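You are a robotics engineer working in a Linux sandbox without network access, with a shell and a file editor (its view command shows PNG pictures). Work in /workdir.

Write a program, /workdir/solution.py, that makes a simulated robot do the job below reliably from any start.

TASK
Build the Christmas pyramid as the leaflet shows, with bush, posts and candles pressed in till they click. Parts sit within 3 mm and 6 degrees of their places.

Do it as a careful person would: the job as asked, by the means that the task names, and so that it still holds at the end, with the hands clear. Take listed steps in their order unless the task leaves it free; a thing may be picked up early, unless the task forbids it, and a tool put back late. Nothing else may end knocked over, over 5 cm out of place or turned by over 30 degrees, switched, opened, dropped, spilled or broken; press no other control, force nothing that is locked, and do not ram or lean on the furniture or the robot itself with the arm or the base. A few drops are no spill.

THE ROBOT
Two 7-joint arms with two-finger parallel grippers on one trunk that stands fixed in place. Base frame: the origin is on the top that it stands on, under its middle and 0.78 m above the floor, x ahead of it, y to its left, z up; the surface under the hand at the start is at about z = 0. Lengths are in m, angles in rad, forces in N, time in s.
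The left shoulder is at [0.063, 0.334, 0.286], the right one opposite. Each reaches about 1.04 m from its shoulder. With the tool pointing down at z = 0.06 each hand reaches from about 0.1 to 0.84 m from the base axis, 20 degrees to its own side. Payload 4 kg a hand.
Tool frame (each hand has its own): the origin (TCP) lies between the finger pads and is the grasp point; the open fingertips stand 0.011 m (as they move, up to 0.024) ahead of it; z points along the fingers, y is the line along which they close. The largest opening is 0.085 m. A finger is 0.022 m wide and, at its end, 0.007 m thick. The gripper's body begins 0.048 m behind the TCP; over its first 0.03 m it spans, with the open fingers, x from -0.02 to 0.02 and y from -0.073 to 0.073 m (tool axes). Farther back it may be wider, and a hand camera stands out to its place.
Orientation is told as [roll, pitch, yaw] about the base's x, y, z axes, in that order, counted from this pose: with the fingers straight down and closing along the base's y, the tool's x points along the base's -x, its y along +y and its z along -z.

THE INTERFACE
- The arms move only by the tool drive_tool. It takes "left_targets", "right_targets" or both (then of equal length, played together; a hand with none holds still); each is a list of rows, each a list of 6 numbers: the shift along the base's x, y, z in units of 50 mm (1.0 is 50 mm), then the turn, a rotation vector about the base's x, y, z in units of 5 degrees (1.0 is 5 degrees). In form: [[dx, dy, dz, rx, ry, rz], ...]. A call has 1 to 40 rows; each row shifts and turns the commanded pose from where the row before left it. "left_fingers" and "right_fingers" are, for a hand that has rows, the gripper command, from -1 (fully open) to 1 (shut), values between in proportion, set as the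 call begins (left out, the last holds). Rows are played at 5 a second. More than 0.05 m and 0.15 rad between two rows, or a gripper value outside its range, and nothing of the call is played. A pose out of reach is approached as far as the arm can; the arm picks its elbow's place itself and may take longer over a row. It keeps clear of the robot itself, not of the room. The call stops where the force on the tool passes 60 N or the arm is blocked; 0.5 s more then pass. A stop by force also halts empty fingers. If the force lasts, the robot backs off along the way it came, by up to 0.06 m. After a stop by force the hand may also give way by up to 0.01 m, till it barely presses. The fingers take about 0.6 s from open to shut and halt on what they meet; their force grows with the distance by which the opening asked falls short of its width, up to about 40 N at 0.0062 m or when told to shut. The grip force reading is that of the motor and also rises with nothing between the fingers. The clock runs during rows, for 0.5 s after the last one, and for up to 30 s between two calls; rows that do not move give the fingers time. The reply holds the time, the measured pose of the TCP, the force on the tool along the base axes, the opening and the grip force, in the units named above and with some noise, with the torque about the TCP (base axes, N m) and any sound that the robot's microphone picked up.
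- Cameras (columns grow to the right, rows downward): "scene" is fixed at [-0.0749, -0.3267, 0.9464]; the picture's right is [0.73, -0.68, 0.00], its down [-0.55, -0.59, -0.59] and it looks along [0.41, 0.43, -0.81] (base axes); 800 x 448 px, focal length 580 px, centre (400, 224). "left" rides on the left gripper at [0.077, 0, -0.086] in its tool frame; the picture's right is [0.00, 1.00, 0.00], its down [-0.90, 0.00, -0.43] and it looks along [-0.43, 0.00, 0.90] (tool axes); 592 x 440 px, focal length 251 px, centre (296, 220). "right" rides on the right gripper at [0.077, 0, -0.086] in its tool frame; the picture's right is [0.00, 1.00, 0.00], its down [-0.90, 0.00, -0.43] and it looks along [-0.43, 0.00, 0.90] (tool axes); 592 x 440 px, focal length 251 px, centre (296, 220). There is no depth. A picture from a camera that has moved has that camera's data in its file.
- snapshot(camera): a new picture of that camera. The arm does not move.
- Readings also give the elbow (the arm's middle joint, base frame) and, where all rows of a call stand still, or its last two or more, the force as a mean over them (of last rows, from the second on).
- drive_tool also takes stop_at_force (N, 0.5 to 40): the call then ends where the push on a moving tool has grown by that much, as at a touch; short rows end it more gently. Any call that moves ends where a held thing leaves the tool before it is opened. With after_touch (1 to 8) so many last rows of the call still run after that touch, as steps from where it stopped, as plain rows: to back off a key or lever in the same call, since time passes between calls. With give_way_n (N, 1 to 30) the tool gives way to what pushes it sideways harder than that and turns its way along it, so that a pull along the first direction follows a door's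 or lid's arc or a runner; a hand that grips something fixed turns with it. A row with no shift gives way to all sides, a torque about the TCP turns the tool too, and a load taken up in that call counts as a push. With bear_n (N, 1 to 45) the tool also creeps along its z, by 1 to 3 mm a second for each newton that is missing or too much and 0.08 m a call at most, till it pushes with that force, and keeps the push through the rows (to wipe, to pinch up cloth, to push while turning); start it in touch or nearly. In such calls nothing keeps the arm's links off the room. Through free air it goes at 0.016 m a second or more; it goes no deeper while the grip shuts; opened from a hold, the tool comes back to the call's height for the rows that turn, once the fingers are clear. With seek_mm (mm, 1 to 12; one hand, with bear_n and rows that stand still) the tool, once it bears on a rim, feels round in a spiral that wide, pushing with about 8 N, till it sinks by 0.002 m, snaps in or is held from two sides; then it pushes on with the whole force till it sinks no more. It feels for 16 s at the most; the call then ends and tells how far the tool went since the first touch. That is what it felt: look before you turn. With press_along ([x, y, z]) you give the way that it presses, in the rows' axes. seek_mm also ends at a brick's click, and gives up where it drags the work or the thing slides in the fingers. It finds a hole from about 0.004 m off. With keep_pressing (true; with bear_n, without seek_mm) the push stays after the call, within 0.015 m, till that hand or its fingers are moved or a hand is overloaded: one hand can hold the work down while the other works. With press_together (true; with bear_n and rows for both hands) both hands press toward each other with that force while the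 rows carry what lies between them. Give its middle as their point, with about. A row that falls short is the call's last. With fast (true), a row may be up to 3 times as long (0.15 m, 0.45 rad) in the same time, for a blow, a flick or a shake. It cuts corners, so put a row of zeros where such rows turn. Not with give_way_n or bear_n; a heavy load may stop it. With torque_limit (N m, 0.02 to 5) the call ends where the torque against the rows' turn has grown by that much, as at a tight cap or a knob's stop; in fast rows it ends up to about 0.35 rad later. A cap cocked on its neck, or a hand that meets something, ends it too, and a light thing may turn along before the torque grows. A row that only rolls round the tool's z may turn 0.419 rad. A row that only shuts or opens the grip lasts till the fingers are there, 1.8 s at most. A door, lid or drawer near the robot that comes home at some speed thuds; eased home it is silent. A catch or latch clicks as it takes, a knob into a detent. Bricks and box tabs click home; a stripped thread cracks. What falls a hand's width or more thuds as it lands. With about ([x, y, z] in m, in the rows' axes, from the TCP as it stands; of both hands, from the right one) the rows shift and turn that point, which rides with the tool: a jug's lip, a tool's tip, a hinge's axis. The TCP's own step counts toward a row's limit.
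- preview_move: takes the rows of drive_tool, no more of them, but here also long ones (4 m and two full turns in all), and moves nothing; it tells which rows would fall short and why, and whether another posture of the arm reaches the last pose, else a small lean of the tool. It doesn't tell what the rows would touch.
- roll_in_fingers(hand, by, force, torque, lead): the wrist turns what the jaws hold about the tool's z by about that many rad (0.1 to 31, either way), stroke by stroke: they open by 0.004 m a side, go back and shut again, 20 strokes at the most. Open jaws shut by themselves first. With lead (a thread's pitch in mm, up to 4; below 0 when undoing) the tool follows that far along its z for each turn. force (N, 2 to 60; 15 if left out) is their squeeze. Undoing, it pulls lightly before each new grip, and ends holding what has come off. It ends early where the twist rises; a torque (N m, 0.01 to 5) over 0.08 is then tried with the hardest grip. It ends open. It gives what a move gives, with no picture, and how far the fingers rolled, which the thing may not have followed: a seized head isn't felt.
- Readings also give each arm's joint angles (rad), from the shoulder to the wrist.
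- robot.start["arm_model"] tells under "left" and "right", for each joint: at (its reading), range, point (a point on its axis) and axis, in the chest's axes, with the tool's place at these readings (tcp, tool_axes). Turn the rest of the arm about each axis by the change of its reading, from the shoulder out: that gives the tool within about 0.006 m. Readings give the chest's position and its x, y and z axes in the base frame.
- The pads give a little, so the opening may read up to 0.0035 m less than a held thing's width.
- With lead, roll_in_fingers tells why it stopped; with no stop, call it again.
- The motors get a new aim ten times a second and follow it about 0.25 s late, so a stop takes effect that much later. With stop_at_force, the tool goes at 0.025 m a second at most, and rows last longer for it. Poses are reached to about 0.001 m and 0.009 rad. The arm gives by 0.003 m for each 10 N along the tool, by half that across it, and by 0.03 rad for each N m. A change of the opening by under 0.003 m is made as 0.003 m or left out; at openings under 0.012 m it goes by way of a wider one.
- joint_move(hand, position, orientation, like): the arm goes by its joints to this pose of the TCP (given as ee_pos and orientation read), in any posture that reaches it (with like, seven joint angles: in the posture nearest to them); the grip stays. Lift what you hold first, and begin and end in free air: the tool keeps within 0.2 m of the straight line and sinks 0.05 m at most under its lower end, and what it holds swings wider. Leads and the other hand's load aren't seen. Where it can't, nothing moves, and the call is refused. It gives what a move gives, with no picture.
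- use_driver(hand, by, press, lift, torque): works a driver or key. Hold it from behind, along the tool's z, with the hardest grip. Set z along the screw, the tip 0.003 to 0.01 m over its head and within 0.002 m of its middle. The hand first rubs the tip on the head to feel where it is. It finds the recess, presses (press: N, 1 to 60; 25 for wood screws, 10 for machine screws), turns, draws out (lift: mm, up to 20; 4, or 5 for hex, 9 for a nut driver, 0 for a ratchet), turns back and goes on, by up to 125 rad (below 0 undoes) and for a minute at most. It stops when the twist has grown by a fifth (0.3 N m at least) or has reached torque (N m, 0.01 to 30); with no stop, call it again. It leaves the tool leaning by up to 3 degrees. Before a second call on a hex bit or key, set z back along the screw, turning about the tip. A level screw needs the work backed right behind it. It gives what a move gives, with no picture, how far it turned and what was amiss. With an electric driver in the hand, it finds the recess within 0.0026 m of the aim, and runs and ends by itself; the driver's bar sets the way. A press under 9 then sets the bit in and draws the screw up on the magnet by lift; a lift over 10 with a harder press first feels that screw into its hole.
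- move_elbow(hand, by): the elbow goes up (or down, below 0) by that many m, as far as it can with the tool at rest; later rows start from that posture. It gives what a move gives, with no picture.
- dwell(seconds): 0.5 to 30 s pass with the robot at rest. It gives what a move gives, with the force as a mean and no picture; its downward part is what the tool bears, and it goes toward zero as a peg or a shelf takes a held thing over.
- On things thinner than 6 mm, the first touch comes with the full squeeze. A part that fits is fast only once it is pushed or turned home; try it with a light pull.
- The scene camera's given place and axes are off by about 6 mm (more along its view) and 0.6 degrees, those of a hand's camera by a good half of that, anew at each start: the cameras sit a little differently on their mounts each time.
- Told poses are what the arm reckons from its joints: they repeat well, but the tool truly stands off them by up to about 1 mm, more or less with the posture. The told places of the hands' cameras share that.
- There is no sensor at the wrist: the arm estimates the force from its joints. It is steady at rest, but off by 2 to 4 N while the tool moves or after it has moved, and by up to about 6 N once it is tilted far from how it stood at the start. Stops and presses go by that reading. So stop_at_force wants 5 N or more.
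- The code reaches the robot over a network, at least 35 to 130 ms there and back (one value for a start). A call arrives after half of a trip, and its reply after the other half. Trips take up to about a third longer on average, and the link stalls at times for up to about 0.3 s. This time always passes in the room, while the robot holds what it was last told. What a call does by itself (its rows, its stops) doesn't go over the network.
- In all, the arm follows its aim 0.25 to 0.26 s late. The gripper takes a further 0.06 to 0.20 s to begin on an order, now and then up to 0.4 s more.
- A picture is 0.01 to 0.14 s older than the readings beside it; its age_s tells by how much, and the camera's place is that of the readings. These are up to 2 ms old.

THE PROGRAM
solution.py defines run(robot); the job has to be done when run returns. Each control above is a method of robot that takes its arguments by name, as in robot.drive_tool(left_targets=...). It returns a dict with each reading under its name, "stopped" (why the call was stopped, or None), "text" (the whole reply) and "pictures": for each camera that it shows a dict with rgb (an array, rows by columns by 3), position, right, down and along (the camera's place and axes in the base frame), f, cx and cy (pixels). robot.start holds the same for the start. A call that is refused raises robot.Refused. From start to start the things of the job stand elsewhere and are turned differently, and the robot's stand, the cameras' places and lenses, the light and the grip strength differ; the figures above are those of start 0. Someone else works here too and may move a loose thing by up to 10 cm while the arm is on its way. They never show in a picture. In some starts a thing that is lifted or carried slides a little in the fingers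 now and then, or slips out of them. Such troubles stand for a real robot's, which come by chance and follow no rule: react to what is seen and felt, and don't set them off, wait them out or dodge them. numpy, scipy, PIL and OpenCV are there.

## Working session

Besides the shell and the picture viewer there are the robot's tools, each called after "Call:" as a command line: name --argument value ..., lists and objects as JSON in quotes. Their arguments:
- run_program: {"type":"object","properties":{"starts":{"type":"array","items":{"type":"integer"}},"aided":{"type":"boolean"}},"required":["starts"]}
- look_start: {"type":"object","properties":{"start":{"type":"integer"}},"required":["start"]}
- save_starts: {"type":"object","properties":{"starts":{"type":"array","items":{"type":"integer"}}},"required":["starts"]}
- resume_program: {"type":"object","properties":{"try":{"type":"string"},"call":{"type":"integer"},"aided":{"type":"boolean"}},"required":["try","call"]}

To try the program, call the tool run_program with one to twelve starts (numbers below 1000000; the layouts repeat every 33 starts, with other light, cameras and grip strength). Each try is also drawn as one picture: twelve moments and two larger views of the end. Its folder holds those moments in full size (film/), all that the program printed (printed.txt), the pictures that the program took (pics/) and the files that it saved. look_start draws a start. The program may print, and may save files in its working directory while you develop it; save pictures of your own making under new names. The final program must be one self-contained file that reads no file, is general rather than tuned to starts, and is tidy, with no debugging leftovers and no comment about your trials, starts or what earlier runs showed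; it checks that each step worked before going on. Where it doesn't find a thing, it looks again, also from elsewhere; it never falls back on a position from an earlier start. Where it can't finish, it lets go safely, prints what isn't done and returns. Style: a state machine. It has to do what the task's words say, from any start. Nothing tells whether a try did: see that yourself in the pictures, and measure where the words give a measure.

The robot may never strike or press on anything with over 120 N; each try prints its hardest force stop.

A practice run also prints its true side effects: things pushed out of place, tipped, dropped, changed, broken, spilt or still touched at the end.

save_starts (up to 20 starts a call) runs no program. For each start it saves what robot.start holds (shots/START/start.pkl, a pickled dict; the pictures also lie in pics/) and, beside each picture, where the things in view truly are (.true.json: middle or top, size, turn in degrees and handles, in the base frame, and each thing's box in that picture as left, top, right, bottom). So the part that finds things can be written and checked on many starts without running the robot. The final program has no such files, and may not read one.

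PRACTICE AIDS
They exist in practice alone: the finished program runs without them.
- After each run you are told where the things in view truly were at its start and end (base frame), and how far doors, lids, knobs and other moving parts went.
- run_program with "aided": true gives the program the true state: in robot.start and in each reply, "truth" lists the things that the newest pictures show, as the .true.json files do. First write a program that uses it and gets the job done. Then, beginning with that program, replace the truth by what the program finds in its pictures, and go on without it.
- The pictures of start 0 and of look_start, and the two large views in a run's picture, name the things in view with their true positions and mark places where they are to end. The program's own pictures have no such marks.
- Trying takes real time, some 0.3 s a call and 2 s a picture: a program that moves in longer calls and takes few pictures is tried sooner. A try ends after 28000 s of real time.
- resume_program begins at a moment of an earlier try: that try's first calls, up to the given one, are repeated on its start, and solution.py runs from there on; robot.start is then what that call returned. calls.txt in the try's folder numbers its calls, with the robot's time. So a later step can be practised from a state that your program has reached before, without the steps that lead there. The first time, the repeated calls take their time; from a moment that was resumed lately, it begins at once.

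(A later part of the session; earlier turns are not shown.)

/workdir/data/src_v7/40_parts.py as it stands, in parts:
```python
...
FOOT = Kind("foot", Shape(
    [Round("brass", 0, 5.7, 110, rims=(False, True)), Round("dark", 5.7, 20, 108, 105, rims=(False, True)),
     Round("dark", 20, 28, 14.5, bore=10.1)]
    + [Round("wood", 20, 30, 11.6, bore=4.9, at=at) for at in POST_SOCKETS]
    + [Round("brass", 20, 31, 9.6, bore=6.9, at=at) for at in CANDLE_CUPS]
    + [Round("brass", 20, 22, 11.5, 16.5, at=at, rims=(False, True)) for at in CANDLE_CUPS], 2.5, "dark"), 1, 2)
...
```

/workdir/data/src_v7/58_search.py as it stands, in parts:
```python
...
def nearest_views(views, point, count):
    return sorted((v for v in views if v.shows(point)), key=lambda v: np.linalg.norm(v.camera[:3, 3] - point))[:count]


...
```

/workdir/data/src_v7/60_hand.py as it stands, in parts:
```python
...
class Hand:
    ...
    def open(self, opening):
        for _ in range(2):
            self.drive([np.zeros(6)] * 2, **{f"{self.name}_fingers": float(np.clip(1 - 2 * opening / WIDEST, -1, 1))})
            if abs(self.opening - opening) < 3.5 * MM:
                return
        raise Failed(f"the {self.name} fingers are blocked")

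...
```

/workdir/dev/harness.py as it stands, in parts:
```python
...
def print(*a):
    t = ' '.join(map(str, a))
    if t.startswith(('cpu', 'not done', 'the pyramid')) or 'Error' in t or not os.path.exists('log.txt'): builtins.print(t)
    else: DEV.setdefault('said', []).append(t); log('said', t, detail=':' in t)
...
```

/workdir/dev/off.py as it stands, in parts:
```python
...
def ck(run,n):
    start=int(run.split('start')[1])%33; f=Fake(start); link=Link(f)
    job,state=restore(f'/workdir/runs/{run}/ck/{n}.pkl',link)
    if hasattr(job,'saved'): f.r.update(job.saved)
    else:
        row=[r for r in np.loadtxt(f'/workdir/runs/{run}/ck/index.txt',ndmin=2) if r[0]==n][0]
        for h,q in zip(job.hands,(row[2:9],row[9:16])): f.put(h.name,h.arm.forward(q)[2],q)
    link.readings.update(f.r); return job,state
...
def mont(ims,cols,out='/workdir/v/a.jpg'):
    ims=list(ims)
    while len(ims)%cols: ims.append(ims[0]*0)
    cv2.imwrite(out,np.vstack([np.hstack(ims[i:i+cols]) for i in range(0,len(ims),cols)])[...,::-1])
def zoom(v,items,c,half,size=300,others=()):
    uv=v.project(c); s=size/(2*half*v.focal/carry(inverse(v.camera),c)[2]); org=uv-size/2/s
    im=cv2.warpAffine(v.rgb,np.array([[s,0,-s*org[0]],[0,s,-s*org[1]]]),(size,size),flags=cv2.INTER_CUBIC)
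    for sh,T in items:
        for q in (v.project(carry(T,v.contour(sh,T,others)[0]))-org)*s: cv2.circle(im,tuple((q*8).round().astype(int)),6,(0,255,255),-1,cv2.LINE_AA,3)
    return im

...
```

Call:
run_program --starts '[95,79,82,77,66,68,69,70,71,73,75,76]'

```text
start 95: the program ran to its end; ended at 1465 s after 875 calls; force stops 0; side effects: none; picture: runs/023_start95/film.png
truly, at the start (base frame, m): pyramid foot middle [0.36, 0.12, 0.025], turned -90.0 degrees; steel spindle middle [0.47, -0.13, 0.097], turned -90.0 degrees; white turntable middle [0.442, -0.223, 0.023], turned -90.0 degrees; turned spruce middle [0.402, -0.032, 0.038], turned -90.0 degrees; turned spruce middle [0.402, -0.084, 0.038], turned -90.0 degrees; turned spruce middle [0.257, -0.106, 0.038], turned 155.0 degrees; cross beam middle [0.074, 0.139, 0.006], turned -85.0 degrees; red hub middle [0.424, 0.338, 0.027], turned 31.0 degrees; wooden vane middle [0.253, 0.482, 0.022], turned -90.0 degrees; wooden vane middle [0.253, 0.416, 0.022], turned -90.0 degrees; wooden vane middle [0.253, 0.35, 0.022], turned -90.0 degrees; wooden vane middle [0.428, 0.551, 0.007], turned -98.0 degrees; wooden vane middle [0.523, 0.442, 0.012], turned 78.0 degrees; wooden vane middle [0.214, 0.573, 0.007], turned 110.0 degrees; brass bush middle [0.332, 0.329, 0.021], turned -34.0 degrees; turned post middle [0.47, -0.01, 0.083], turned -90.0 degrees
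truly, at the end (base frame, m): pyramid foot middle [0.36, 0.12, 0.025], turned -90.0 degrees; steel spindle middle [0.36, 0.12, 0.12], turned -126.0 degrees; white turntable middle [0.361, 0.12, 0.071], turned 30.0 degrees; turned spruce middle [0.325, 0.12, 0.092], turned -92.0 degrees; turned spruce middle [0.379, 0.089, 0.092], turned -60.0 degrees; turned spruce middle [0.379, 0.151, 0.092], turned -175.0 degrees; cross beam middle [0.361, 0.12, 0.167], turned -90.0 degrees; red hub middle [0.361, 0.121, 0.202], turned -90.0 degrees; wooden vane middle [0.395, 0.062, 0.202], turned -150.0 degrees; wooden vane middle [0.293, 0.12, 0.202], turned 90.0 degrees; wooden vane middle [0.429, 0.121, 0.2], turned -89.0 degrees; wooden vane middle [0.395, 0.179, 0.2], turned -30.0 degrees; wooden vane middle [0.527, 0.442, 0.012], turned 83.0 degrees; wooden vane middle [0.326, 0.179, 0.201], turned 30.0 degrees; turned post middle [0.36, 0.188, 0.103], turned -112.0 degrees; turned post middle [0.361, 0.052, 0.103], turned -146.0 degrees
not done: beam, vane
cpu 193 real 2360

start 79: the program ran to its end; ended at 1517 s after 881 calls; force stops 0; side effects: none; picture: runs/023_start79/film.png
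truly, at the start (base frame, m): pyramid foot middle [0.36, 0.12, 0.025], turned -90.0 degrees; steel spindle middle [0.47, -0.13, 0.097], turned -90.0 degrees; white turntable middle [0.442, -0.223, 0.023], turned -90.0 degrees; turned spruce middle [0.402, -0.032, 0.038], turned -90.0 degrees; turned spruce middle [0.402, -0.084, 0.038], turned -90.0 degrees; turned spruce middle [0.185, -0.138, 0.038], turned -142.0 degrees; cross beam middle [0.19, 0.22, 0.015], turned -90.0 degrees; red hub middle [0.455, 0.27, 0.027], turned -90.0 degrees; wooden vane middle [0.173, 0.578, 0.007], turned 82.0 degrees; wooden vane middle [0.253, 0.416, 0.022], turned -90.0 degrees; wooden vane middle [0.253, 0.35, 0.022], turned -90.0 degrees; wooden vane middle [0.314, 0.567, 0.007], turned 107.0 degrees; wooden vane middle [0.413, 0.416, 0.022], turned -90.0 degrees; wooden vane middle [0.502, 0.576, 0.007], turned 74.0 degrees; brass bush middle [0.314, 0.277, 0.021], turned 93.0 degrees; turned post middle [0.47, -0.01, 0.083], turned -90.0 degrees
truly, at the end (base frame, m): pyramid foot middle [0.36, 0.12, 0.025], turned -90.0 degrees; steel spindle middle [0.361, 0.12, 0.12], turned -120.0 degrees; white turntable middle [0.36, 0.121, 0.071], turned 153.0 degrees; turned spruce middle [0.38, 0.091, 0.092], turned 34.0 degrees; turned spruce middle [0.325, 0.119, 0.092], turned -122.0 degrees; turned spruce middle [0.377, 0.152, 0.092], turned -63.0 degrees; cross beam middle [0.361, 0.12, 0.167], turned -90.0 degrees; red hub middle [0.361, 0.12, 0.202], turned -92.0 degrees; wooden vane middle [0.445, -0.044, 0.021], turned 34.0 degrees; wooden vane middle [0.325, 0.062, 0.201], turned 148.0 degrees; wooden vane middle [0.393, 0.06, 0.2], turned -152.0 degrees; wooden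 vane middle [0.397, 0.178, 0.201], turned -32.0 degrees; wooden vane middle [0.429, 0.118, 0.2], turned -92.0 degrees; wooden vane middle [0.329, 0.18, 0.202], turned 28.0 degrees; turned post middle [0.36, 0.188, 0.103], turned -80.0 degrees; turned post middle [0.361, 0.052, 0.103], turned -75.0 degrees
not done: vane
cpu 216 real 2430

start 82: the program ran to its end; ended at 1297 s after 842 calls; force stops 0; side effects: none; picture: runs/023_start82/film.png
truly, at the start (base frame, m): pyramid foot middle [0.36, 0.12, 0.025], turned -90.0 degrees; steel spindle middle [0.47, -0.13, 0.097], turned -90.0 degrees; white turntable middle [0.486, -0.229, 0.023], turned 3.0 degrees; turned spruce middle [0.402, -0.032, 0.038], turned -90.0 degrees; turned spruce middle [0.402, -0.084, 0.038], turned -90.0 degrees; turned spruce middle [0.242, -0.169, 0.038], turned 164.0 degrees; cross beam middle [0.163, 0.053, 0.015], turned -72.0 degrees; red hub middle [0.455, 0.27, 0.027], turned -90.0 degrees; wooden vane middle [0.253, 0.482, 0.022], turned -90.0 degrees; wooden vane middle [0.253, 0.416, 0.022], turned -90.0 degrees; wooden vane middle [0.253, 0.35, 0.022], turned -90.0 degrees; wooden vane middle [0.501, 0.517, 0.007], turned -141.0 degrees; wooden vane middle [0.262, 0.575, 0.007], turned 132.0 degrees; wooden vane middle [0.413, 0.35, 0.022], turned -90.0 degrees; brass bush middle [0.301, 0.287, 0.021], turned 39.0 degrees; turned post middle [0.47, -0.01, 0.083], turned -90.0 degrees
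truly, at the end (base frame, m): pyramid foot middle [0.361, 0.12, 0.025], turned -90.0 degrees; steel spindle middle [0.361, 0.12, 0.12], turned -30.0 degrees; white turntable middle [0.361, 0.12, 0.071], turned 149.0 degrees; turned spruce middle [0.379, 0.151, 0.092], turned -135.0 degrees; turned spruce middle [0.378, 0.089, 0.092], turned 118.0 degrees; turned spruce middle [0.325, 0.121, 0.092], turned -121.0 degrees; cross beam middle [0.361, 0.12, 0.167], turned -90.0 degrees; red hub middle [0.361, 0.12, 0.202], turned 150.0 degrees; wooden vane middle [0.327, 0.179, 0.201], turned 30.0 degrees; wooden vane middle [0.326, 0.061, 0.2], turned 150.0 degrees; wooden vane middle [0.429, 0.12, 0.202], turned -90.0 degrees; wooden vane middle [0.395, 0.179, 0.202], turned -30.0 degrees; wooden vane middle [0.293, 0.12, 0.201], turned 90.0 degrees; wooden vane middle [0.394, 0.061, 0.201], turned -150.0 degrees; brass bush middle [0.361, 0.12, 0.041], turned 60.0 degrees; turned post middle [0.361, 0.188, 0.103], turned -70.0 degrees
the pyramid is built
cpu 153 real 2203

start 77: the program ran to its end; ended at 1457 s after 904 calls; force stops 0; side effects: none; picture: runs/023_start77/film.png
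truly, at the start (base frame, m): pyramid foot middle [0.36, -0.03, 0.025], turned -90.0 degrees; steel spindle middle [0.47, -0.28, 0.097], turned -90.0 degrees; white turntable middle [0.485, -0.388, 0.023], turned 5.0 degrees; turned spruce middle [0.38, -0.17, 0.038], turned 114.0 degrees; turned spruce middle [0.402, -0.234, 0.038], turned -90.0 degrees; turned spruce middle [0.196, -0.314, 0.038], turned 18.0 degrees; cross beam middle [0.147, -0.018, 0.013], turned -122.0 degrees; red hub middle [0.465, 0.134, 0.027], turned -4.0 degrees; wooden vane middle [0.212, 0.447, 0.007], turned 34.0 degrees; wooden vane middle [0.253, 0.266, 0.022], turned -90.0 degrees; wooden vane middle [0.253, 0.2, 0.022], turned -90.0 degrees; wooden vane middle [0.43, 0.387, 0.012], turned 170.0 degrees; wooden vane middle [0.413, 0.266, 0.022], turned -90.0 degrees; wooden vane middle [0.413, 0.2, 0.022], turned -90.0 degrees; brass bush middle [0.307, 0.144, 0.021], turned -134.0 degrees; turned post middle [0.47, -0.16, 0.083], turned -90.0 degrees
truly, at the end (base frame, m): pyramid foot middle [0.36, -0.03, 0.025], turned -90.0 degrees; white turntable middle [0.361, -0.029, 0.071], turned 150.0 degrees; turned spruce middle [0.379, -0.06, 0.092], turned -37.0 degrees; turned spruce middle [0.325, -0.029, 0.092], turned -178.0 degrees; cross beam middle [0.36, -0.03, 0.167], turned -90.0 degrees; red hub middle [0.36, -0.029, 0.202], turned 29.0 degrees; wooden vane middle [0.325, -0.087, 0.201], turned 149.0 degrees; wooden vane middle [0.293, -0.028, 0.201], turned 89.0 degrees; wooden vane middle [0.328, 0.03, 0.201], turned 29.0 degrees; wooden vane middle [0.396, 0.029, 0.201], turned -31.0 degrees; wooden vane middle [0.428, -0.031, 0.201], turned -91.0 degrees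; wooden vane middle [0.393, -0.089, 0.202], turned -151.0 degrees; turned post middle [0.36, -0.098, 0.103], turned -72.0 degrees; turned post middle [0.36, 0.038, 0.103], turned -17.0 degrees; pyramid candle middle [0.43, -0.084, 0.065], turned -95.0 degrees; pyramid candle middle [0.291, 0.025, 0.065], turned 7.0 degrees
the pyramid is built
cpu 177 real 2338

start 66: the program ran to its end; ended at 1198 s after 755 calls; force stops 0; side effects: none; picture: runs/023_start66/film.png
truly, at the start (base frame, m): pyramid foot middle [0.36, 0.12, 0.025], turned -90.0 degrees; steel spindle middle [0.47, -0.13, 0.097], turned -90.0 degrees; white turntable middle [0.497, -0.24, 0.023], turned -69.0 degrees; turned spruce middle [0.402, -0.032, 0.038], turned -90.0 degrees; turned spruce middle [0.425, -0.076, 0.038], turned 155.0 degrees; turned spruce middle [0.188, -0.123, 0.038], turned 102.0 degrees; cross beam middle [0.127, 0.129, 0.011], turned -68.0 degrees; red hub middle [0.455, 0.27, 0.027], turned -90.0 degrees; wooden vane middle [0.186, 0.574, 0.007], turned -102.0 degrees; wooden vane middle [0.253, 0.35, 0.022], turned -90.0 degrees; wooden vane middle [0.521, 0.521, 0.007], turned -117.0 degrees; wooden vane middle [0.413, 0.416, 0.022], turned -90.0 degrees; wooden vane middle [0.413, 0.35, 0.022], turned -90.0 degrees; brass bush middle [0.306, 0.279, 0.021], turned -42.0 degrees; turned post middle [0.47, -0.01, 0.083], turned -90.0 degrees; turned post middle [0.47, -0.07, 0.083], turned -90.0 degrees
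truly, at the end (base frame, m): pyramid foot middle [0.36, 0.121, 0.025], turned -90.0 degrees; white turntable middle [0.36, 0.12, 0.071], turned 150.0 degrees; turned spruce middle [0.378, 0.089, 0.092], turned 118.0 degrees; turned spruce middle [0.324, 0.121, 0.092], turned 177.0 degrees; cross beam middle [0.361, 0.12, 0.167], turned -90.0 degrees; red hub middle [0.36, 0.12, 0.202], turned -89.0 degrees; wooden vane middle [0.325, 0.179, 0.201], turned 31.0 degrees; wooden vane middle [0.395, 0.062, 0.201], turned -149.0 degrees; wooden vane middle [0.292, 0.119, 0.201], turned 91.0 degrees; wooden vane middle [0.328, 0.061, 0.201], turned 151.0 degrees; wooden vane middle [0.393, 0.18, 0.201], turned -29.0 degrees; wooden vane middle [0.428, 0.121, 0.201], turned -89.0 degrees; turned post middle [0.361, 0.053, 0.103], turned -111.0 degrees; turned post middle [0.36, 0.189, 0.103], turned -18.0 degrees; pyramid candle middle [0.291, 0.066, 0.065], turned -37.0 degrees; pyramid candle middle [0.291, 0.175, 0.065], turned 8.0 degrees
the pyramid is built
cpu 151 real 2027

start 68: the program ran to its end; ended at 1288 s after 786 calls; force stops 0; side effects: none; picture: runs/023_start68/film.png
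truly, at the start (base frame, m): pyramid foot middle [0.36, -0.08, 0.025], turned -90.0 degrees; steel spindle middle [0.47, -0.33, 0.097], turned -90.0 degrees; white turntable middle [0.253, -0.44, 0.023], turned 178.0 degrees; turned spruce middle [0.402, -0.232, 0.038], turned -90.0 degrees; turned spruce middle [0.402, -0.284, 0.038], turned -90.0 degrees; turned spruce middle [0.402, -0.336, 0.038], turned -90.0 degrees; cross beam middle [0.151, -0.085, 0.014], turned 138.0 degrees; red hub middle [0.401, 0.08, 0.027], turned -98.0 degrees; wooden vane middle [0.233, 0.336, 0.016], turned 148.0 degrees; wooden vane middle [0.253, 0.216, 0.022], turned -90.0 degrees; wooden vane middle [0.253, 0.15, 0.022], turned -90.0 degrees; wooden vane middle [0.332, 0.373, 0.013], turned 159.0 degrees; wooden vane middle [0.413, 0.216, 0.022], turned -90.0 degrees; wooden vane middle [0.413, 0.15, 0.022], turned -90.0 degrees; brass bush middle [0.337, 0.092, 0.021], turned 163.0 degrees; turned post middle [0.47, -0.21, 0.083], turned -90.0 degrees
truly, at the end (base frame, m): pyramid foot middle [0.361, -0.08, 0.025], turned -90.0 degrees; steel spindle middle [0.361, -0.08, 0.12], turned -84.0 degrees; white turntable middle [0.36, -0.08, 0.071], turned 29.0 degrees; turned spruce middle [0.325, -0.079, 0.092], turned -61.0 degrees; turned spruce middle [0.378, -0.111, 0.092], turned -62.0 degrees; cross beam middle [0.36, -0.079, 0.167], turned 90.0 degrees; red hub middle [0.361, -0.08, 0.202], turned -88.0 degrees; wooden vane middle [0.293, -0.082, 0.202], turned 92.0 degrees; wooden vane middle [0.392, -0.019, 0.201], turned -28.0 degrees; wooden vane middle [0.397, -0.137, 0.201], turned -148.0 degrees; wooden vane middle [0.429, -0.077, 0.201], turned -88.0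 degrees; wooden vane middle [0.329, -0.14, 0.202], turned 152.0 degrees; wooden vane middle [0.324, -0.022, 0.201], turned 32.0 degrees; turned post middle [0.361, -0.012, 0.103], turned -33.0 degrees; turned post middle [0.361, -0.148, 0.103], turned -71.0 degrees; pyramid candle middle [0.43, -0.025, 0.065], turned -78.0 degrees
the pyramid is built
cpu 153 real 2108

start 69: the program ran to its end; ended at 1298 s after 796 calls; force stops 0; side effects: none; picture: runs/023_start69/film.png
truly, at the start (base frame, m): pyramid foot middle [0.36, 0.12, 0.025], turned -90.0 degrees; steel spindle middle [0.47, -0.13, 0.097], turned -90.0 degrees; white turntable middle [0.43, -0.251, 0.023], turned 88.0 degrees; turned spruce middle [0.402, -0.032, 0.038], turned -90.0 degrees; turned spruce middle [0.402, -0.084, 0.038], turned -90.0 degrees; turned spruce middle [0.218, -0.136, 0.038], turned -163.0 degrees; cross beam middle [0.076, 0.179, 0.006], turned -101.0 degrees; red hub middle [0.455, 0.27, 0.027], turned -90.0 degrees; wooden vane middle [0.188, 0.568, 0.007], turned -40.0 degrees; wooden vane middle [0.253, 0.416, 0.022], turned -90.0 degrees; wooden vane middle [0.253, 0.35, 0.022], turned -90.0 degrees; wooden vane middle [0.413, 0.482, 0.022], turned -90.0 degrees; wooden vane middle [0.413, 0.416, 0.022], turned -90.0 degrees; wooden vane middle [0.377, 0.586, 0.007], turned 64.0 degrees; brass bush middle [0.349, 0.261, 0.021], turned -43.0 degrees; turned post middle [0.47, -0.01, 0.083], turned -90.0 degrees
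truly, at the end (base frame, m): pyramid foot middle [0.36, 0.12, 0.025], turned -90.0 degrees; white turntable middle [0.36, 0.121, 0.071], turned -90.0 degrees; turned spruce middle [0.378, 0.09, 0.092], turned 120.0 degrees; turned spruce middle [0.324, 0.121, 0.092], turned -88.0 degrees; cross beam middle [0.36, 0.12, 0.167], turned 90.0 degrees; red hub middle [0.36, 0.12, 0.202], turned -88.0 degrees; wooden vane middle [0.396, 0.063, 0.201], turned -148.0 degrees; wooden vane middle [0.324, 0.178, 0.201], turned 32.0 degrees; wooden vane middle [0.428, 0.123, 0.202], turned -88.0 degrees; wooden vane middle [0.392, 0.18, 0.202], turned -28.0 degrees; wooden vane middle [0.328, 0.06, 0.201], turned 152.0 degrees; wooden vane middle [0.292, 0.118, 0.2], turned 92.0 degrees; turned post middle [0.36, 0.188, 0.103], turned -72.0 degrees; turned post middle [0.36, 0.052, 0.103], turned -64.0 degrees; pyramid candle middle [0.43, 0.066, 0.065], turned -103.0 degrees; pyramid candle middle [0.291, 0.174, 0.065], turned 4.0 degrees
the pyramid is built
cpu 158 real 2135

start 70: the program ran to its end; ended at 1219 s after 723 calls; force stops 0; side effects: none; picture: runs/023_start70/film.png
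truly, at the start (base frame, m): pyramid foot middle [0.36, -0.08, 0.025], turned -90.0 degrees; steel spindle middle [0.47, -0.33, 0.097], turned -90.0 degrees; white turntable middle [0.222, -0.422, 0.023], turned 128.0 degrees; turned spruce middle [0.372, -0.218, 0.038], turned 11.0 degrees; turned spruce middle [0.377, -0.29, 0.038], turned -165.0 degrees; turned spruce middle [0.493, -0.429, 0.038], turned 133.0 degrees; cross beam middle [0.18, -0.086, 0.015], turned 91.0 degrees; red hub middle [0.455, 0.07, 0.027], turned -90.0 degrees; wooden vane middle [0.339, 0.369, 0.007], turned 74.0 degrees; wooden vane middle [0.253, 0.216, 0.022], turned -90.0 degrees; wooden vane middle [0.253, 0.15, 0.022], turned -90.0 degrees; wooden vane middle [0.175, 0.299, 0.012], turned -60.0 degrees; wooden vane middle [0.413, 0.216, 0.022], turned -90.0 degrees; wooden vane middle [0.413, 0.15, 0.022], turned -90.0 degrees; brass bush middle [0.259, 0.097, 0.021], turned -136.0 degrees; turned post middle [0.47, -0.21, 0.083], turned -90.0 degrees
truly, at the end (base frame, m): pyramid foot middle [0.36, -0.079, 0.025], turned -90.0 degrees; steel spindle middle [0.36, -0.08, 0.12], turned -78.0 degrees; white turntable middle [0.36, -0.08, 0.071], turned 30.0 degrees; turned spruce middle [0.378, -0.049, 0.092], turned 17.0 degrees; turned spruce middle [0.324, -0.08, 0.092], turned 0.0 degrees; turned spruce middle [0.378, -0.111, 0.092], turned 133.0 degrees; cross beam middle [0.361, -0.079, 0.167], turned 90.0 degrees; red hub middle [0.36, -0.08, 0.202], turned -89.0 degrees; wooden vane middle [0.292, -0.081, 0.2], turned 91.0 degrees; wooden vane middle [0.395, -0.138, 0.202], turned -149.0 degrees; wooden vane middle [0.393, -0.02, 0.202], turned -29.0 degrees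; wooden vane middle [0.175, 0.3, 0.012], turned -60.0 degrees; wooden vane middle [0.327, -0.139, 0.2], turned 151.0 degrees; wooden vane middle [0.325, -0.021, 0.201], turned 31.0 degrees; turned post middle [0.36, -0.011, 0.103], turned -61.0 degrees; turned post middle [0.36, -0.147, 0.103], turned -108.0 degrees
not done: vane
cpu 150 real 2054

start 71: the program ran to its end; ended at 1552 s after 912 calls; force stops 0; side effects: none; picture: runs/023_start71/film.png
truly, at the start (base frame, m): pyramid foot middle [0.36, 0.12, 0.025], turned -90.0 degrees; steel spindle middle [0.47, -0.13, 0.097], turned -90.0 degrees; white turntable middle [0.195, -0.115, 0.023], turned -35.0 degrees; turned spruce middle [0.402, -0.032, 0.038], turned -90.0 degrees; turned spruce middle [0.402, -0.084, 0.038], turned -90.0 degrees; turned spruce middle [0.554, -0.193, 0.011], turned 83.0 degrees; cross beam middle [0.19, 0.22, 0.015], turned -90.0 degrees; red hub middle [0.455, 0.27, 0.027], turned -90.0 degrees; wooden vane middle [0.186, 0.569, 0.007], turned 136.0 degrees; wooden vane middle [0.253, 0.416, 0.022], turned -90.0 degrees; wooden vane middle [0.253, 0.35, 0.022], turned -90.0 degrees; wooden vane middle [0.517, 0.424, 0.01], turned 9.0 degrees; wooden vane middle [0.413, 0.416, 0.022], turned -90.0 degrees; wooden vane middle [0.413, 0.35, 0.022], turned -90.0 degrees; brass bush middle [0.294, 0.268, 0.021], turned 139.0 degrees; turned post middle [0.47, -0.01, 0.083], turned -90.0 degrees
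truly, at the end (base frame, m): pyramid foot middle [0.361, 0.12, 0.025], turned -90.0 degrees; steel spindle middle [0.361, 0.12, 0.12], turned -71.0 degrees; white turntable middle [0.36, 0.12, 0.071], turned 29.0 degrees; turned spruce middle [0.325, 0.12, 0.092], turned -81.0 degrees; turned spruce middle [0.378, 0.088, 0.092], turned 119.0 degrees; turned spruce middle [0.379, 0.15, 0.092], turned 37.0 degrees; cross beam middle [0.36, 0.119, 0.167], turned 90.0 degrees; red hub middle [0.361, 0.12, 0.202], turned -89.0 degrees; wooden vane middle [0.293, 0.119, 0.201], turned 91.0 degrees; wooden vane middle [0.394, 0.179, 0.2], turned -29.0 degrees; wooden vane middle [0.429, 0.121, 0.201], turned -89.0 degrees; wooden vane middle [0.395, 0.061, 0.202], turned -149.0 degrees; wooden vane middle [0.327, 0.061, 0.202], turned 151.0 degrees; wooden vane middle [0.326, 0.178, 0.201], turned 31.0 degrees; turned post middle [0.36, 0.188, 0.103], turned -9.0 degrees; turned post middle [0.361, 0.052, 0.103], turned -109.0 degrees
the pyramid is built
cpu 185 real 2403

start 73: the program ran to its end; ended at 1141 s after 725 calls; force stops 0; side effects: none; picture: runs/023_start73/film.png
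truly, at the start (base frame, m): pyramid foot middle [0.36, -0.08, 0.025], turned -90.0 degrees; steel spindle middle [0.47, -0.33, 0.097], turned -90.0 degrees; white turntable middle [0.442, -0.423, 0.023], turned -90.0 degrees; turned spruce middle [0.402, -0.232, 0.038], turned -90.0 degrees; turned spruce middle [0.421, -0.289, 0.038], turned -91.0 degrees; turned spruce middle [0.22, -0.415, 0.038], turned -128.0 degrees; cross beam middle [0.166, -0.065, 0.015], turned 52.0 degrees; red hub middle [0.455, 0.07, 0.027], turned -90.0 degrees; wooden vane middle [0.253, 0.282, 0.022], turned -90.0 degrees; wooden vane middle [0.253, 0.216, 0.022], turned -90.0 degrees; wooden vane middle [0.253, 0.15, 0.022], turned -90.0 degrees; wooden vane middle [0.413, 0.282, 0.022], turned -90.0 degrees; wooden vane middle [0.252, 0.392, 0.007], turned 48.0 degrees; wooden vane middle [0.413, 0.15, 0.022], turned -90.0 degrees; brass bush middle [0.266, 0.102, 0.021], turned -168.0 degrees; turned post middle [0.47, -0.21, 0.083], turned -90.0 degrees
truly, at the end (base frame, m): pyramid foot middle [0.36, -0.08, 0.025], turned -90.0 degrees; steel spindle middle [0.361, -0.08, 0.12], turned -76.0 degrees; white turntable middle [0.361, -0.08, 0.071], turned 29.0 degrees; turned spruce middle [0.325, -0.079, 0.092], turned -88.0 degrees; turned spruce middle [0.379, -0.111, 0.092], turned -78.0 degrees; cross beam middle [0.361, -0.08, 0.167], turned 90.0 degrees; red hub middle [0.361, -0.079, 0.202], turned -91.0 degrees; wooden vane middle [0.326, -0.138, 0.202], turned 149.0 degrees; wooden vane middle [0.327, -0.02, 0.2], turned 29.0 degrees; wooden vane middle [0.394, -0.138, 0.202], turned -151.0 degrees; wooden vane middle [0.293, -0.079, 0.202], turned 89.0 degrees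; wooden vane middle [0.395, -0.021, 0.2], turned -30.0 degrees; wooden vane middle [0.429, -0.08, 0.201], turned -91.0 degrees; turned post middle [0.36, -0.012, 0.103], turned -52.0 degrees; turned post middle [0.36, -0.148, 0.103], turned -96.0 degrees; pyramid candle middle [0.43, -0.134, 0.065], turned -83.0 degrees
the pyramid is built
cpu 140 real 1981

start 75: the program ran to its end; ended at 1129 s after 742 calls; force stops 0; side effects: none; picture: runs/023_start75/film.png
truly, at the start (base frame, m): pyramid foot middle [0.36, -0.08, 0.025], turned -90.0 degrees; steel spindle middle [0.47, -0.33, 0.097], turned -90.0 degrees; white turntable middle [0.442, -0.423, 0.023], turned -90.0 degrees; turned spruce middle [0.402, -0.232, 0.038], turned -90.0 degrees; turned spruce middle [0.402, -0.284, 0.038], turned -90.0 degrees; turned spruce middle [0.198, -0.331, 0.038], turned -178.0 degrees; cross beam middle [0.169, -0.03, 0.015], turned -126.0 degrees; red hub middle [0.455, 0.07, 0.027], turned -90.0 degrees; wooden vane middle [0.253, 0.282, 0.022], turned -90.0 degrees; wooden vane middle [0.253, 0.216, 0.022], turned -90.0 degrees; wooden vane middle [0.253, 0.15, 0.022], turned -90.0 degrees; wooden vane middle [0.377, 0.315, 0.011], turned -138.0 degrees; wooden vane middle [0.204, 0.385, 0.007], turned 110.0 degrees; wooden vane middle [0.413, 0.15, 0.022], turned -90.0 degrees; brass bush middle [0.325, 0.065, 0.021], turned -88.0 degrees; turned post middle [0.47, -0.21, 0.083], turned -90.0 degrees
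truly, at the end (base frame, m): pyramid foot middle [0.36, -0.08, 0.025], turned -90.0 degrees; white turntable middle [0.361, -0.079, 0.071], turned -89.0 degrees; turned spruce middle [0.325, -0.08, 0.092], turned -89.0 degrees; turned spruce middle [0.379, -0.11, 0.092], turned -75.0 degrees; turned spruce middle [0.378, -0.047, 0.092], turned -132.0 degrees; cross beam middle [0.361, -0.08, 0.167], turned -90.0 degrees; red hub middle [0.36, -0.079, 0.202], turned -91.0 degrees; wooden vane middle [0.292, -0.079, 0.2], turned 89.0 degrees; wooden vane middle [0.327, -0.02, 0.201], turned 29.0 degrees; wooden vane middle [0.394, -0.139, 0.202], turned -151.0 degrees; wooden vane middle [0.325, -0.138, 0.201], turned 149.0 degrees; wooden vane middle [0.428, -0.081, 0.202], turned -91.0 degrees; wooden vane middle [0.395, -0.021, 0.201], turned -31.0 degrees; turned post middle [0.36, -0.012, 0.103], turned -44.0 degrees; turned post middle [0.36, -0.148, 0.103], turned -74.0 degrees; pyramid candle middle [0.43, -0.025, 0.065], turned -104.0 degrees
the pyramid is built
cpu 151 real 1894

start 76: the program ran to its end; ended at 1617 s after 934 calls; force stops 0; side effects: none; picture: runs/023_start76/film.png
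truly, at the start (base frame, m): pyramid foot middle [0.36, 0.12, 0.025], turned -90.0 degrees; steel spindle middle [0.47, -0.13, 0.097], turned -90.0 degrees; white turntable middle [0.249, -0.119, 0.023], turned 76.0 degrees; turned spruce middle [0.402, -0.032, 0.038], turned -90.0 degrees; turned spruce middle [0.402, -0.084, 0.038], turned -90.0 degrees; turned spruce middle [0.402, -0.136, 0.038], turned -90.0 degrees; cross beam middle [0.151, 0.208, 0.014], turned 25.0 degrees; red hub middle [0.455, 0.27, 0.027], turned -90.0 degrees; wooden vane middle [0.23, 0.563, 0.01], turned 140.0 degrees; wooden vane middle [0.253, 0.416, 0.022], turned -90.0 degrees; wooden vane middle [0.253, 0.35, 0.022], turned -90.0 degrees; wooden vane middle [0.365, 0.58, 0.007], turned -2.0 degrees; wooden vane middle [0.413, 0.416, 0.022], turned -90.0 degrees; wooden vane middle [0.413, 0.35, 0.022], turned -90.0 degrees; brass bush middle [0.309, 0.26, 0.021], turned -23.0 degrees; turned post middle [0.47, -0.01, 0.083], turned -90.0 degrees
truly, at the end (base frame, m): pyramid foot middle [0.36, 0.121, 0.025], turned -90.0 degrees; steel spindle middle [0.36, 0.121, 0.12], turned -37.0 degrees; white turntable middle [0.361, 0.121, 0.071], turned 149.0 degrees; turned spruce middle [0.38, 0.152, 0.092], turned -137.0 degrees; turned spruce middle [0.378, 0.09, 0.092], turned 119.0 degrees; turned spruce middle [0.325, 0.122, 0.092], turned 131.0 degrees; cross beam middle [0.361, 0.121, 0.167], turned -90.0 degrees; red hub middle [0.36, 0.121, 0.202], turned 149.0 degrees; wooden vane middle [0.292, 0.122, 0.201], turned 89.0 degrees; wooden vane middle [0.428, 0.119, 0.201], turned -91.0 degrees; wooden vane middle [0.396, 0.179, 0.201], turned -31.0 degrees; wooden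 vane middle [0.394, 0.061, 0.201], turned -151.0 degrees; wooden vane middle [0.327, 0.18, 0.202], turned 29.0 degrees; wooden vane middle [0.326, 0.062, 0.201], turned 149.0 degrees; turned post middle [0.36, 0.189, 0.103], turned -71.0 degrees; turned post middle [0.36, 0.053, 0.103], turned -66.0 degrees
the pyramid is built
cpu 248 real 2515
```

```bash
cd /workdir && cat ev.sh lg.sh; for r in 95 79 70; do echo "=== $r"; ./lg.sh 023_start$r 560 2000 | grep -v "FITTED\|no side\|calibrated" | uniq -f1 | cut -c1-190 | tail -32; done
```

```text
#!/bin/bash
# ev.sh run from to : events only
W=${W:-125} ./lg.sh $1 ${2:-52} ${3:-99999} | grep -E 'DROP|FAILED|SKIP|said|found|gone|REPLAN|seat None|FLATTEN|  !|Error|stuck|replann|UNWATCH|SQUARE|REFUSED'"${X:+|$X}" | grep -vE 'holder|found [a-z]* \(\) \(\)|thud|slipped out|found [a-z]* \(0\.[0-3]' | sed 's/grasp.*//; s/joint_move was refused: //' | awk '{k=$0; sub(/^[^ ]* /,"",k); if(k==p){n++} else {if(n)print "   x" n; n=0; print}; p=k}'
#!/bin/bash
# lg.sh run [from-call] [to-call] [all] : compact log ('all' = with detail lines)
uniq /workdir/runs/$1/log.txt | sed 's/stopped in row [0-9]* ([a-z]* hand): //; s/; the commanded pose.*//; s/ None//g; s/-0\.00/0/g; s/0\.00/0/g; s/-0\.0\([] ]\)/0\1/g; s/, / /g' | awk -F/ -v n=${2:-0} -v m=${3:-99999} '!(($1+0<n || $1+0>m) && $1 ~ /^[0-9]+$/)' | { if [ -n "$4" ]; then cat; else grep -v '^[0-9/]* ~'; fi; } | cut -c1-${W:-170}
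=== 95
831/1332 found spruce () ()
831/1332 found vane (0.65 0.38 0.27) ((534 490 5 -85 -8 -116) (677 643 2 -89 -30 -107))
831/1332 found vane holder (0.42 0.23) 
837/1356 foot 0 0 [362.3 120.7 10.0 0.1 0.0 0.6]
837/1356 found spruce () ()
837/1356 found vane (0.31 0.29) ((704 553 1 -44 4 99))
837/1356 found vane holder (0.23 0.17) 
858/1391 foot 0.48 1605.59 [359.9 120.6 10.1 0.0 0.0 0]
858/1391 seat? spindle 0 False 0.42 139.80 [1.41 0.12 0.01 -0.06 -0.32 0] 
858/1391 turntable 0.41 692.18 [360.7 120.9 58.6 0.1 -0.4 179.5] 
858/1391 seat? turntable 0 False 0.41 697.88 [-0.68 -0.30 0.68 0.22 -0.45 0.93] 
858/1391 seat? spruce 0 False 0.41 220.68 [-0.24 0.31 -1.15 -0.95 -0.19 -0.01] 
858/1391 seat? spruce 1 False 0.38 241.40 [-0.65 0.67 -1.70 -0.71 -2.35 0.01] 
858/1391 seat? spruce 2 True 0.44 349.89 [-0.17 0.79 -0.97 -0.21 -1.58 -0.02] 
858/1391 hub 0.52 983.14 [360.5 120.6 184.1 1.0 -0.5 -179.4] 
858/1391 seat? hub 0 True 0.52 1013.66 [-0.18 -0.32 -1.41 1.02 -0.63 -0.01] 
858/1391 gone beam 0.13 649.94 [358.7 635.3 28.3 49.4 -14.1 -16.4]
858/1391 found turntable (0.19 0.15) ((488 -40 9 0 0 0))
858/1391 found beam (0.52 0.38) ((607 659 9 -8 5 179))
858/1391 found spindle (0.48 0.48) ((85 368 7 0 0 -30))
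858/1391 found spindle (0.47 0.25) ((512 140 10 110 83 -158))
858/1391 found spruce () ()
858/1391 found vane holder (0.58 0.40) 
859/1414 detour 0.02 (420 200 380 0 0 180)
866/1432 foot 0.50 225.36 [359.9 121.6 9.9 0.0 0.0 0.0]
866/1432 seat? spruce 1 True 0.49 55.53 [-1.20 -2.20 -1.97 1.04 0.14 0] 
866/1432 seat? spruce 2 True 0.49 67.06 [-0.66 -0.61 -0.49 -1.32 0.96 0.01] 
866/1432 said no way to take a beam to its place
866/1432 detour 0.02 (420 200 380 0 0 180)
874/1459 foot 0.42 22.64 [361.6 121.3 10.0 0.0 0.0 -0.3]
874/1459 gone beam 0.17 845.94 [606.9 659.0 8.8 -7.7 4.8 179.2]
874/1459 found beam (0.32 0.28) ((708 548 11 -20 4 89))
=== 79
827/1351 seat? spruce 2 True 0.46 154.56 [1.22 0.40 -0.23 0.23 -1.84 0] 
827/1351 seat? spruce 1 True 0.46 287.36 [0.11 -0.89 -0.53 -0.61 -0.94 0] 
827/1351 hub 0.45 1570.41 [361.5 120.3 182.6 -0.1 -0.7 117.9] 
827/1351 seat? hub 0 True 0.44 1604.46 [0.15 -0.36 -1.89 -0.27 -0.97 0.46] 
827/1351 found vane (0.71 0.30) ((423 0 31 150 -3 -55))
827/1351 said no way to take a vane to its place
837/1393 foot 0.48 869.40 [361.0 119.7 8.4 0 -0.1 0.1]
837/1393 turntable 0.51 612.56 [361.5 120.2 57.0 0.1 -0.5 -176.4] 
837/1393 seat? turntable 0 True 0.51 611.79 [-0.53 -0.38 0.68 -0.13 -0.32 -0.28] 
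837/1393 seat? spruce 2 True 0.50 231.20 [-0.25 0.25 -0.15 -0.45 -0.01 0] 
837/1393 seat? spruce 1 True 0.49 326.42 [1.37 -0.67 -0.23 0.17 -0.61 0] 
837/1393 seat? spruce 0 True 0.42 24.55 [0.30 -0.46 -0.43 -0.39 -0.16 0] 
837/1393 seat? beam 0 False 0.41 102.99 [-0.02 -0.68 -0.79 -0.50 0.86 0.34] 
837/1393 found beam (0.36 0.22) ((519 -176 2 -9 0 90))
859/1433 foot 0.52 1542.55 [361.0 120.0 7.0 -0.1 -0.1 0.1]
859/1433 seat? spruce 2 True 0.52 330.40 [0.33 0.03 -0.87 0.12 -0.18 -0.01] 
859/1433 seat? spruce 1 True 0.44 120.69 [0.5 0.1 -3.4 1.4 -2.5 0.0] 
859/1433 hub 0.50 981.20 [361.0 120.6 181.3 0.4 -0.8 118.6] 
859/1433 seat? hub 0 True 0.50 999.35 [0.31 0.13 -1.05 0.40 -0.87 -0.12] 
859/1433 said no way to take a vane to its place
869/1466 turntable 0.54 343.99 [361.4 119.9 55.8 -0.2 0.3 -176.5] 
869/1466 seat? spruce 2 True 0.47 106.04 [0.62 -0.39 -0.78 1.07 0.17 -0.01] 
869/1466 hub 0.52 780.49 [361.8 120.0 182.0 0.3 -0.9 118.5] 
869/1466 seat? hub 0 True 0.51 796.08 [0.34 -0.29 -1.26 0.18 -0.89 0] 
869/1466 seat? vane 3 True 0.47 614.89 [-0.75 -1.05 1.23 -2.20 1.56 -0.62] 
869/1466 said no way to take a vane to its place
878/1502 seat? spruce 2 True 0.50 148.23 [-0.19 0.13 -0.52 0.51 0.58 -0.01] 
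878/1502 hub 0.50 947.43 [362.0 119.6 182.1 0.4 -0.9 118.0] 
878/1502 seat? hub 0 True 0.50 945.81 [-0.16 -0.44 -1.38 0.23 -0.84 -0.03] 
878/1502 seat? vane 5 True 0.51 97.56 [-1.17 1.32 0.92 2.18 1.31 0.63] 
878/1502 seat? vane 3 True 0.50 609.17 [-0.94 -1.15 1.08 -1.80 1.32 0.27] 
878/1502 said no way to take a vane to its place
=== 70
571/909 PLAN vane right seat 3 cost 1.20 0.78 grasp (19 0 41 0 -12 180) take (385 151 49 2 -16 180) 24 put (341 -47 232 0 -11 -60) 24
604/965 hub 0.55 891.05 [360.4 -79.6 183.7 0.6 -1.0 -59.0] 
604/965 PLAN vane right seat 5 cost 1.15 1.79 grasp (14 0 41 0 0 0) take (381 216 50 0 3 0) 24 put (343 -109 231 1 0 -119) 24
634/1018 PLAN vane right seat 2 cost 1.09 0.92 grasp (19 0 41 0 -12 180) take (225 151 49 1 -14 -180) 24 put (379 -47 232 0 -11 -119) 18
666/1075 hub 0.52 654.74 [360.4 -79.4 184.3 -0.4 -0.1 -59.2] 
666/1075 PLAN vane left seat 4 cost 0.59 2.76 grasp (9 0 41 0 12 180) take (365 344 35 31 1 -16) 24 put (331 -80 231 0 12 1) 24
696/1124 said no way to take a vane to its place
703/1150 found vane holder (0.78 0.25) 
703/1150 said no way to take a vane to its place
```

```bash
cd /workdir && for r in 95 79; do echo "=== $r"; W=150 X='PLAN vane' ./ev.sh 023_start$r 540 830 | head -24; done; echo == 70;  ./lg.sh 023_start70 1 100 | grep 'found vane' | cut -c1-330; W=300 ./lg.sh 023_start70 1 100 | grep 'found vane'; ls runs/023_start70/ck | sort -n | tail -5 | tr '\n' ' '
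```

```text
=== 95
632/954 PLAN vane left seat 3 cost 0.32 1.38 
664/1007 PLAN vane left seat 0 cost 0.27 0.77 
698/1057 PLAN vane left seat 5 cost 0.92 1.66 
728/1100 PLAN vane left seat 2 cost 1.19 1.95 
756/1148 PLAN vane left seat cost 1.87 0.32 
763/1170 FAILED APPROACH the vane is not where it was
771/1191 found vane (0.56 0.29 0.27) ((533 490 3 -83 -9 -121) (450 518 25 161 1 170))
781/1226 PLAN vane left seat 1 cost 0.24 1.80 
786/1239 replanning (0 0.13)
786/1239 PLAN vane left seat 4 cost 0.45 2.03 
812/1288 PLAN vane left seat cost 0.54 0.54 
820/1301 FLATTEN left (503 422 119 2 0 112) [533.7 490.4 2.9 -85.5 -8.1 -120.1] 
822/1307   ! drive_tool the force on the tool changed by as much as was asked
=== 79
641/1032 PLAN vane left seat 3 cost 0.15 1.31 
673/1077 PLAN vane left seat 0 cost 0.91 1.09 
691/1127 REPLAN 0 0.22 (346 146 235 1 2 120)
711/1153 PLAN vane left seat 5 cost 1.10 1.83 
740/1208 PLAN vane left seat 2 cost 1.15 1.04 
770/1252 PLAN vane left seat 4 cost 1.25 1.82 
800/1294 PLAN vane left seat cost 0.36 0.24 
814/1324   ! joint_move stopped (left hand): the held thing left the tool
827/1351 found vane (0.71 0.30) ((423 0 31 150 -3 -55))
827/1351 said no way to take a vane to its place
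== 70
51/95 found vane (0.83 0.78 0.78 0.78 0.77 0.76 0.43) ((204 150 10 1 3 0) (364 216 9 -1 4 0) (364 150 9 -2 4 0) (204 215 11 -1 4 0) (386 359 2 -32 10 158) (134 271 6 -43 
51/95 found vane holder (0.77 0.72 0.64 0.63 0.50 0.33 0.28) 
51/95 found vane (0.83 0.78 0.78 0.78 0.77 0.76 0.43) ((204 150 10 1 3 0) (364 216 9 -1 4 0) (364 150 9 -2 4 0) (204 215 11 -1 4 0) (386 359 2 -32 10 158) (134 271 6 -43 6 24))
51/95 found vane holder (0.77 0.72 0.64 0.63 0.50 0.33 0.28) 
696.pkl 703.pkl 709.pkl 715.pkl 721.pkl 
```

```bash
cd /workdir && W=170 ./lg.sh 023_start95 812 858 | grep -v "seat?\|holder\|() ()" | head -24; cat > v/t25.py <<'E'
exec(open('/workdir/dev/off.py').read())
ims=[]
for a in sys.argv[2:]:
    run,n,c,half=a.split(':'); job,st=ck(run,int(n)); c=np.array(c.split(','),float)/1000
    V=nearest_views(job.views,c,3); builtins.print(run,st.name,len(job.views))
    for v in V[:3]: ims.append(zoom(v,[t.body for t in job.world.things if not t.parent and math.dist(t.middle,c)<.1 and t.kind is not FOOT],c,float(half)/1000,int(sys.argv[1])))
mont(ims,3)
E
ls runs/023_start95/ck | sort -n | tail -9 | tr '\n' ' '; ls runs/023_start79/ck | sort -n | tail -9 | tr '\n' ' '; grep -h -- '-- FIND' runs/023_start{95,79,70}/log.txt | cut -d' ' -f1 | tr '\n' ' '
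```

```text
812/1288 hub 0.50 733.55 [361.0 119.8 184.2 0.3 0.0 -179.2] 
812/1288 FITTED vane 4  askew 0
812/1288 PLAN vane left seat cost 0.54 0.54 grasp (85 -49 13 -79 52 -162) take (501 421 66 0 0 112) 0 put (501 421 66 0 0 112) 0
820/1301 FLATTEN left (503 422 119 2 0 112) [533.7 490.4 2.9 -85.5 -8.1 -120.1] 
822/1307   ! drive_tool the force on the tool changed by as much as was asked
831/1332 foot 0.51 236.66 [362.3 120.7 10.0 0.1 0.0 0.6]
831/1332 turntable 0.47 93.14 [362.6 120.7 58.5 0.5 0.2 179.4] 
831/1332 stuck? 0.67 [372.0 104.1 192.9 1.4 6.0 -59.2]
831/1332 found beam (0.58 0.44) ((359 635 28 49 -14 -16))
831/1332 found vane (0.65 0.38 0.27) ((534 490 5 -85 -8 -116) (677 643 2 -89 -30 -107))
837/1356 foot 0 0 [362.3 120.7 10.0 0.1 0.0 0.6]
837/1356 found vane (0.31 0.29) ((704 553 1 -44 4 99))
858/1391 foot 0.48 1605.59 [359.9 120.6 10.1 0.0 0.0 0]
858/1391 turntable 0.41 692.18 [360.7 120.9 58.6 0.1 -0.4 179.5] 
858/1391 hub 0.52 983.14 [360.5 120.6 184.1 1.0 -0.5 -179.4] 
858/1391 gone beam 0.13 649.94 [358.7 635.3 28.3 49.4 -14.1 -16.4]
858/1391 found turntable (0.19 0.15) ((488 -40 9 0 0 0))
858/1391 found beam (0.52 0.38) ((607 659 9 -8 5 179))
858/1391 found spindle (0.48 0.48) ((85 368 7 0 0 -30))
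858/1391 found spindle (0.47 0.25) ((512 140 10 110 83 -158))
786.pkl 795.pkl 802.pkl 812.pkl 831.pkl 837.pkl 858.pkl 866.pkl 874.pkl 781.pkl 789.pkl 800.pkl 815.pkl 827.pkl 837.pkl 859.pkl 869.pkl 878.pkl 50/91 771/1191 781/1226 831/1332 837/1356 858/1391 866/1432 874/1459 52/95 190/371 428/748 827/1351 837/1393 859/1433 869/1466 878/1502 51/95 703/1150 709/1172 715/1193 721/1213 
```

```bash
cd /workdir && python3 v/t25.py 330 023_start95:831:523,442,12:90 023_start79:827:445,-44,21:110 023_start70:703:175,299,12:90; W=170 ./lg.sh 023_start95 823 831 all | grep "seat?\|stuck" | head
```

```text
023_start95 FIND 4
023_start79 FIND 4
023_start70 FIND 3
831/1332 ~seat? spindle 0 True 0.65 58.49 [-0.41 0.12 0 -0.09 -0.30 0] 
831/1332 seat? turntable 0 True 0.46 94.05 [0.10 0.30 0.74 0.37 -0.36 0.05] 
831/1332 seat? spruce 1 False 0.41 60.43 [0.34 -0.20 -0.19 0.22 -0.94 -0.01] 
831/1332 seat? spruce 2 True 0.42 70.10 [1.09 -0.39 -0.31 0.23 -1.15 -0.01] 
831/1332 seat? beam 0 False 0.41 37.23 [-0.07 -0.27 -0.06 0.57 -0.65 1.72] 
831/1332 ~seat? vane 4 True 0.70 97.37 [0.03 -0.92 0.62 -1.23 1.09 0.86] 
831/1332 seat? vane 3 True 0.48 197.30 [-1.68 0 -0.11 0.68 0.60 -0.76] 
831/1332 seat? vane 2 False 0.61 111.63 [1.8 1.2 2.9 0.5 1.6 -3.0] 
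831/1332 stuck? 0.67 [372.0 104.1 192.9 1.4 6.0 -59.2]
```

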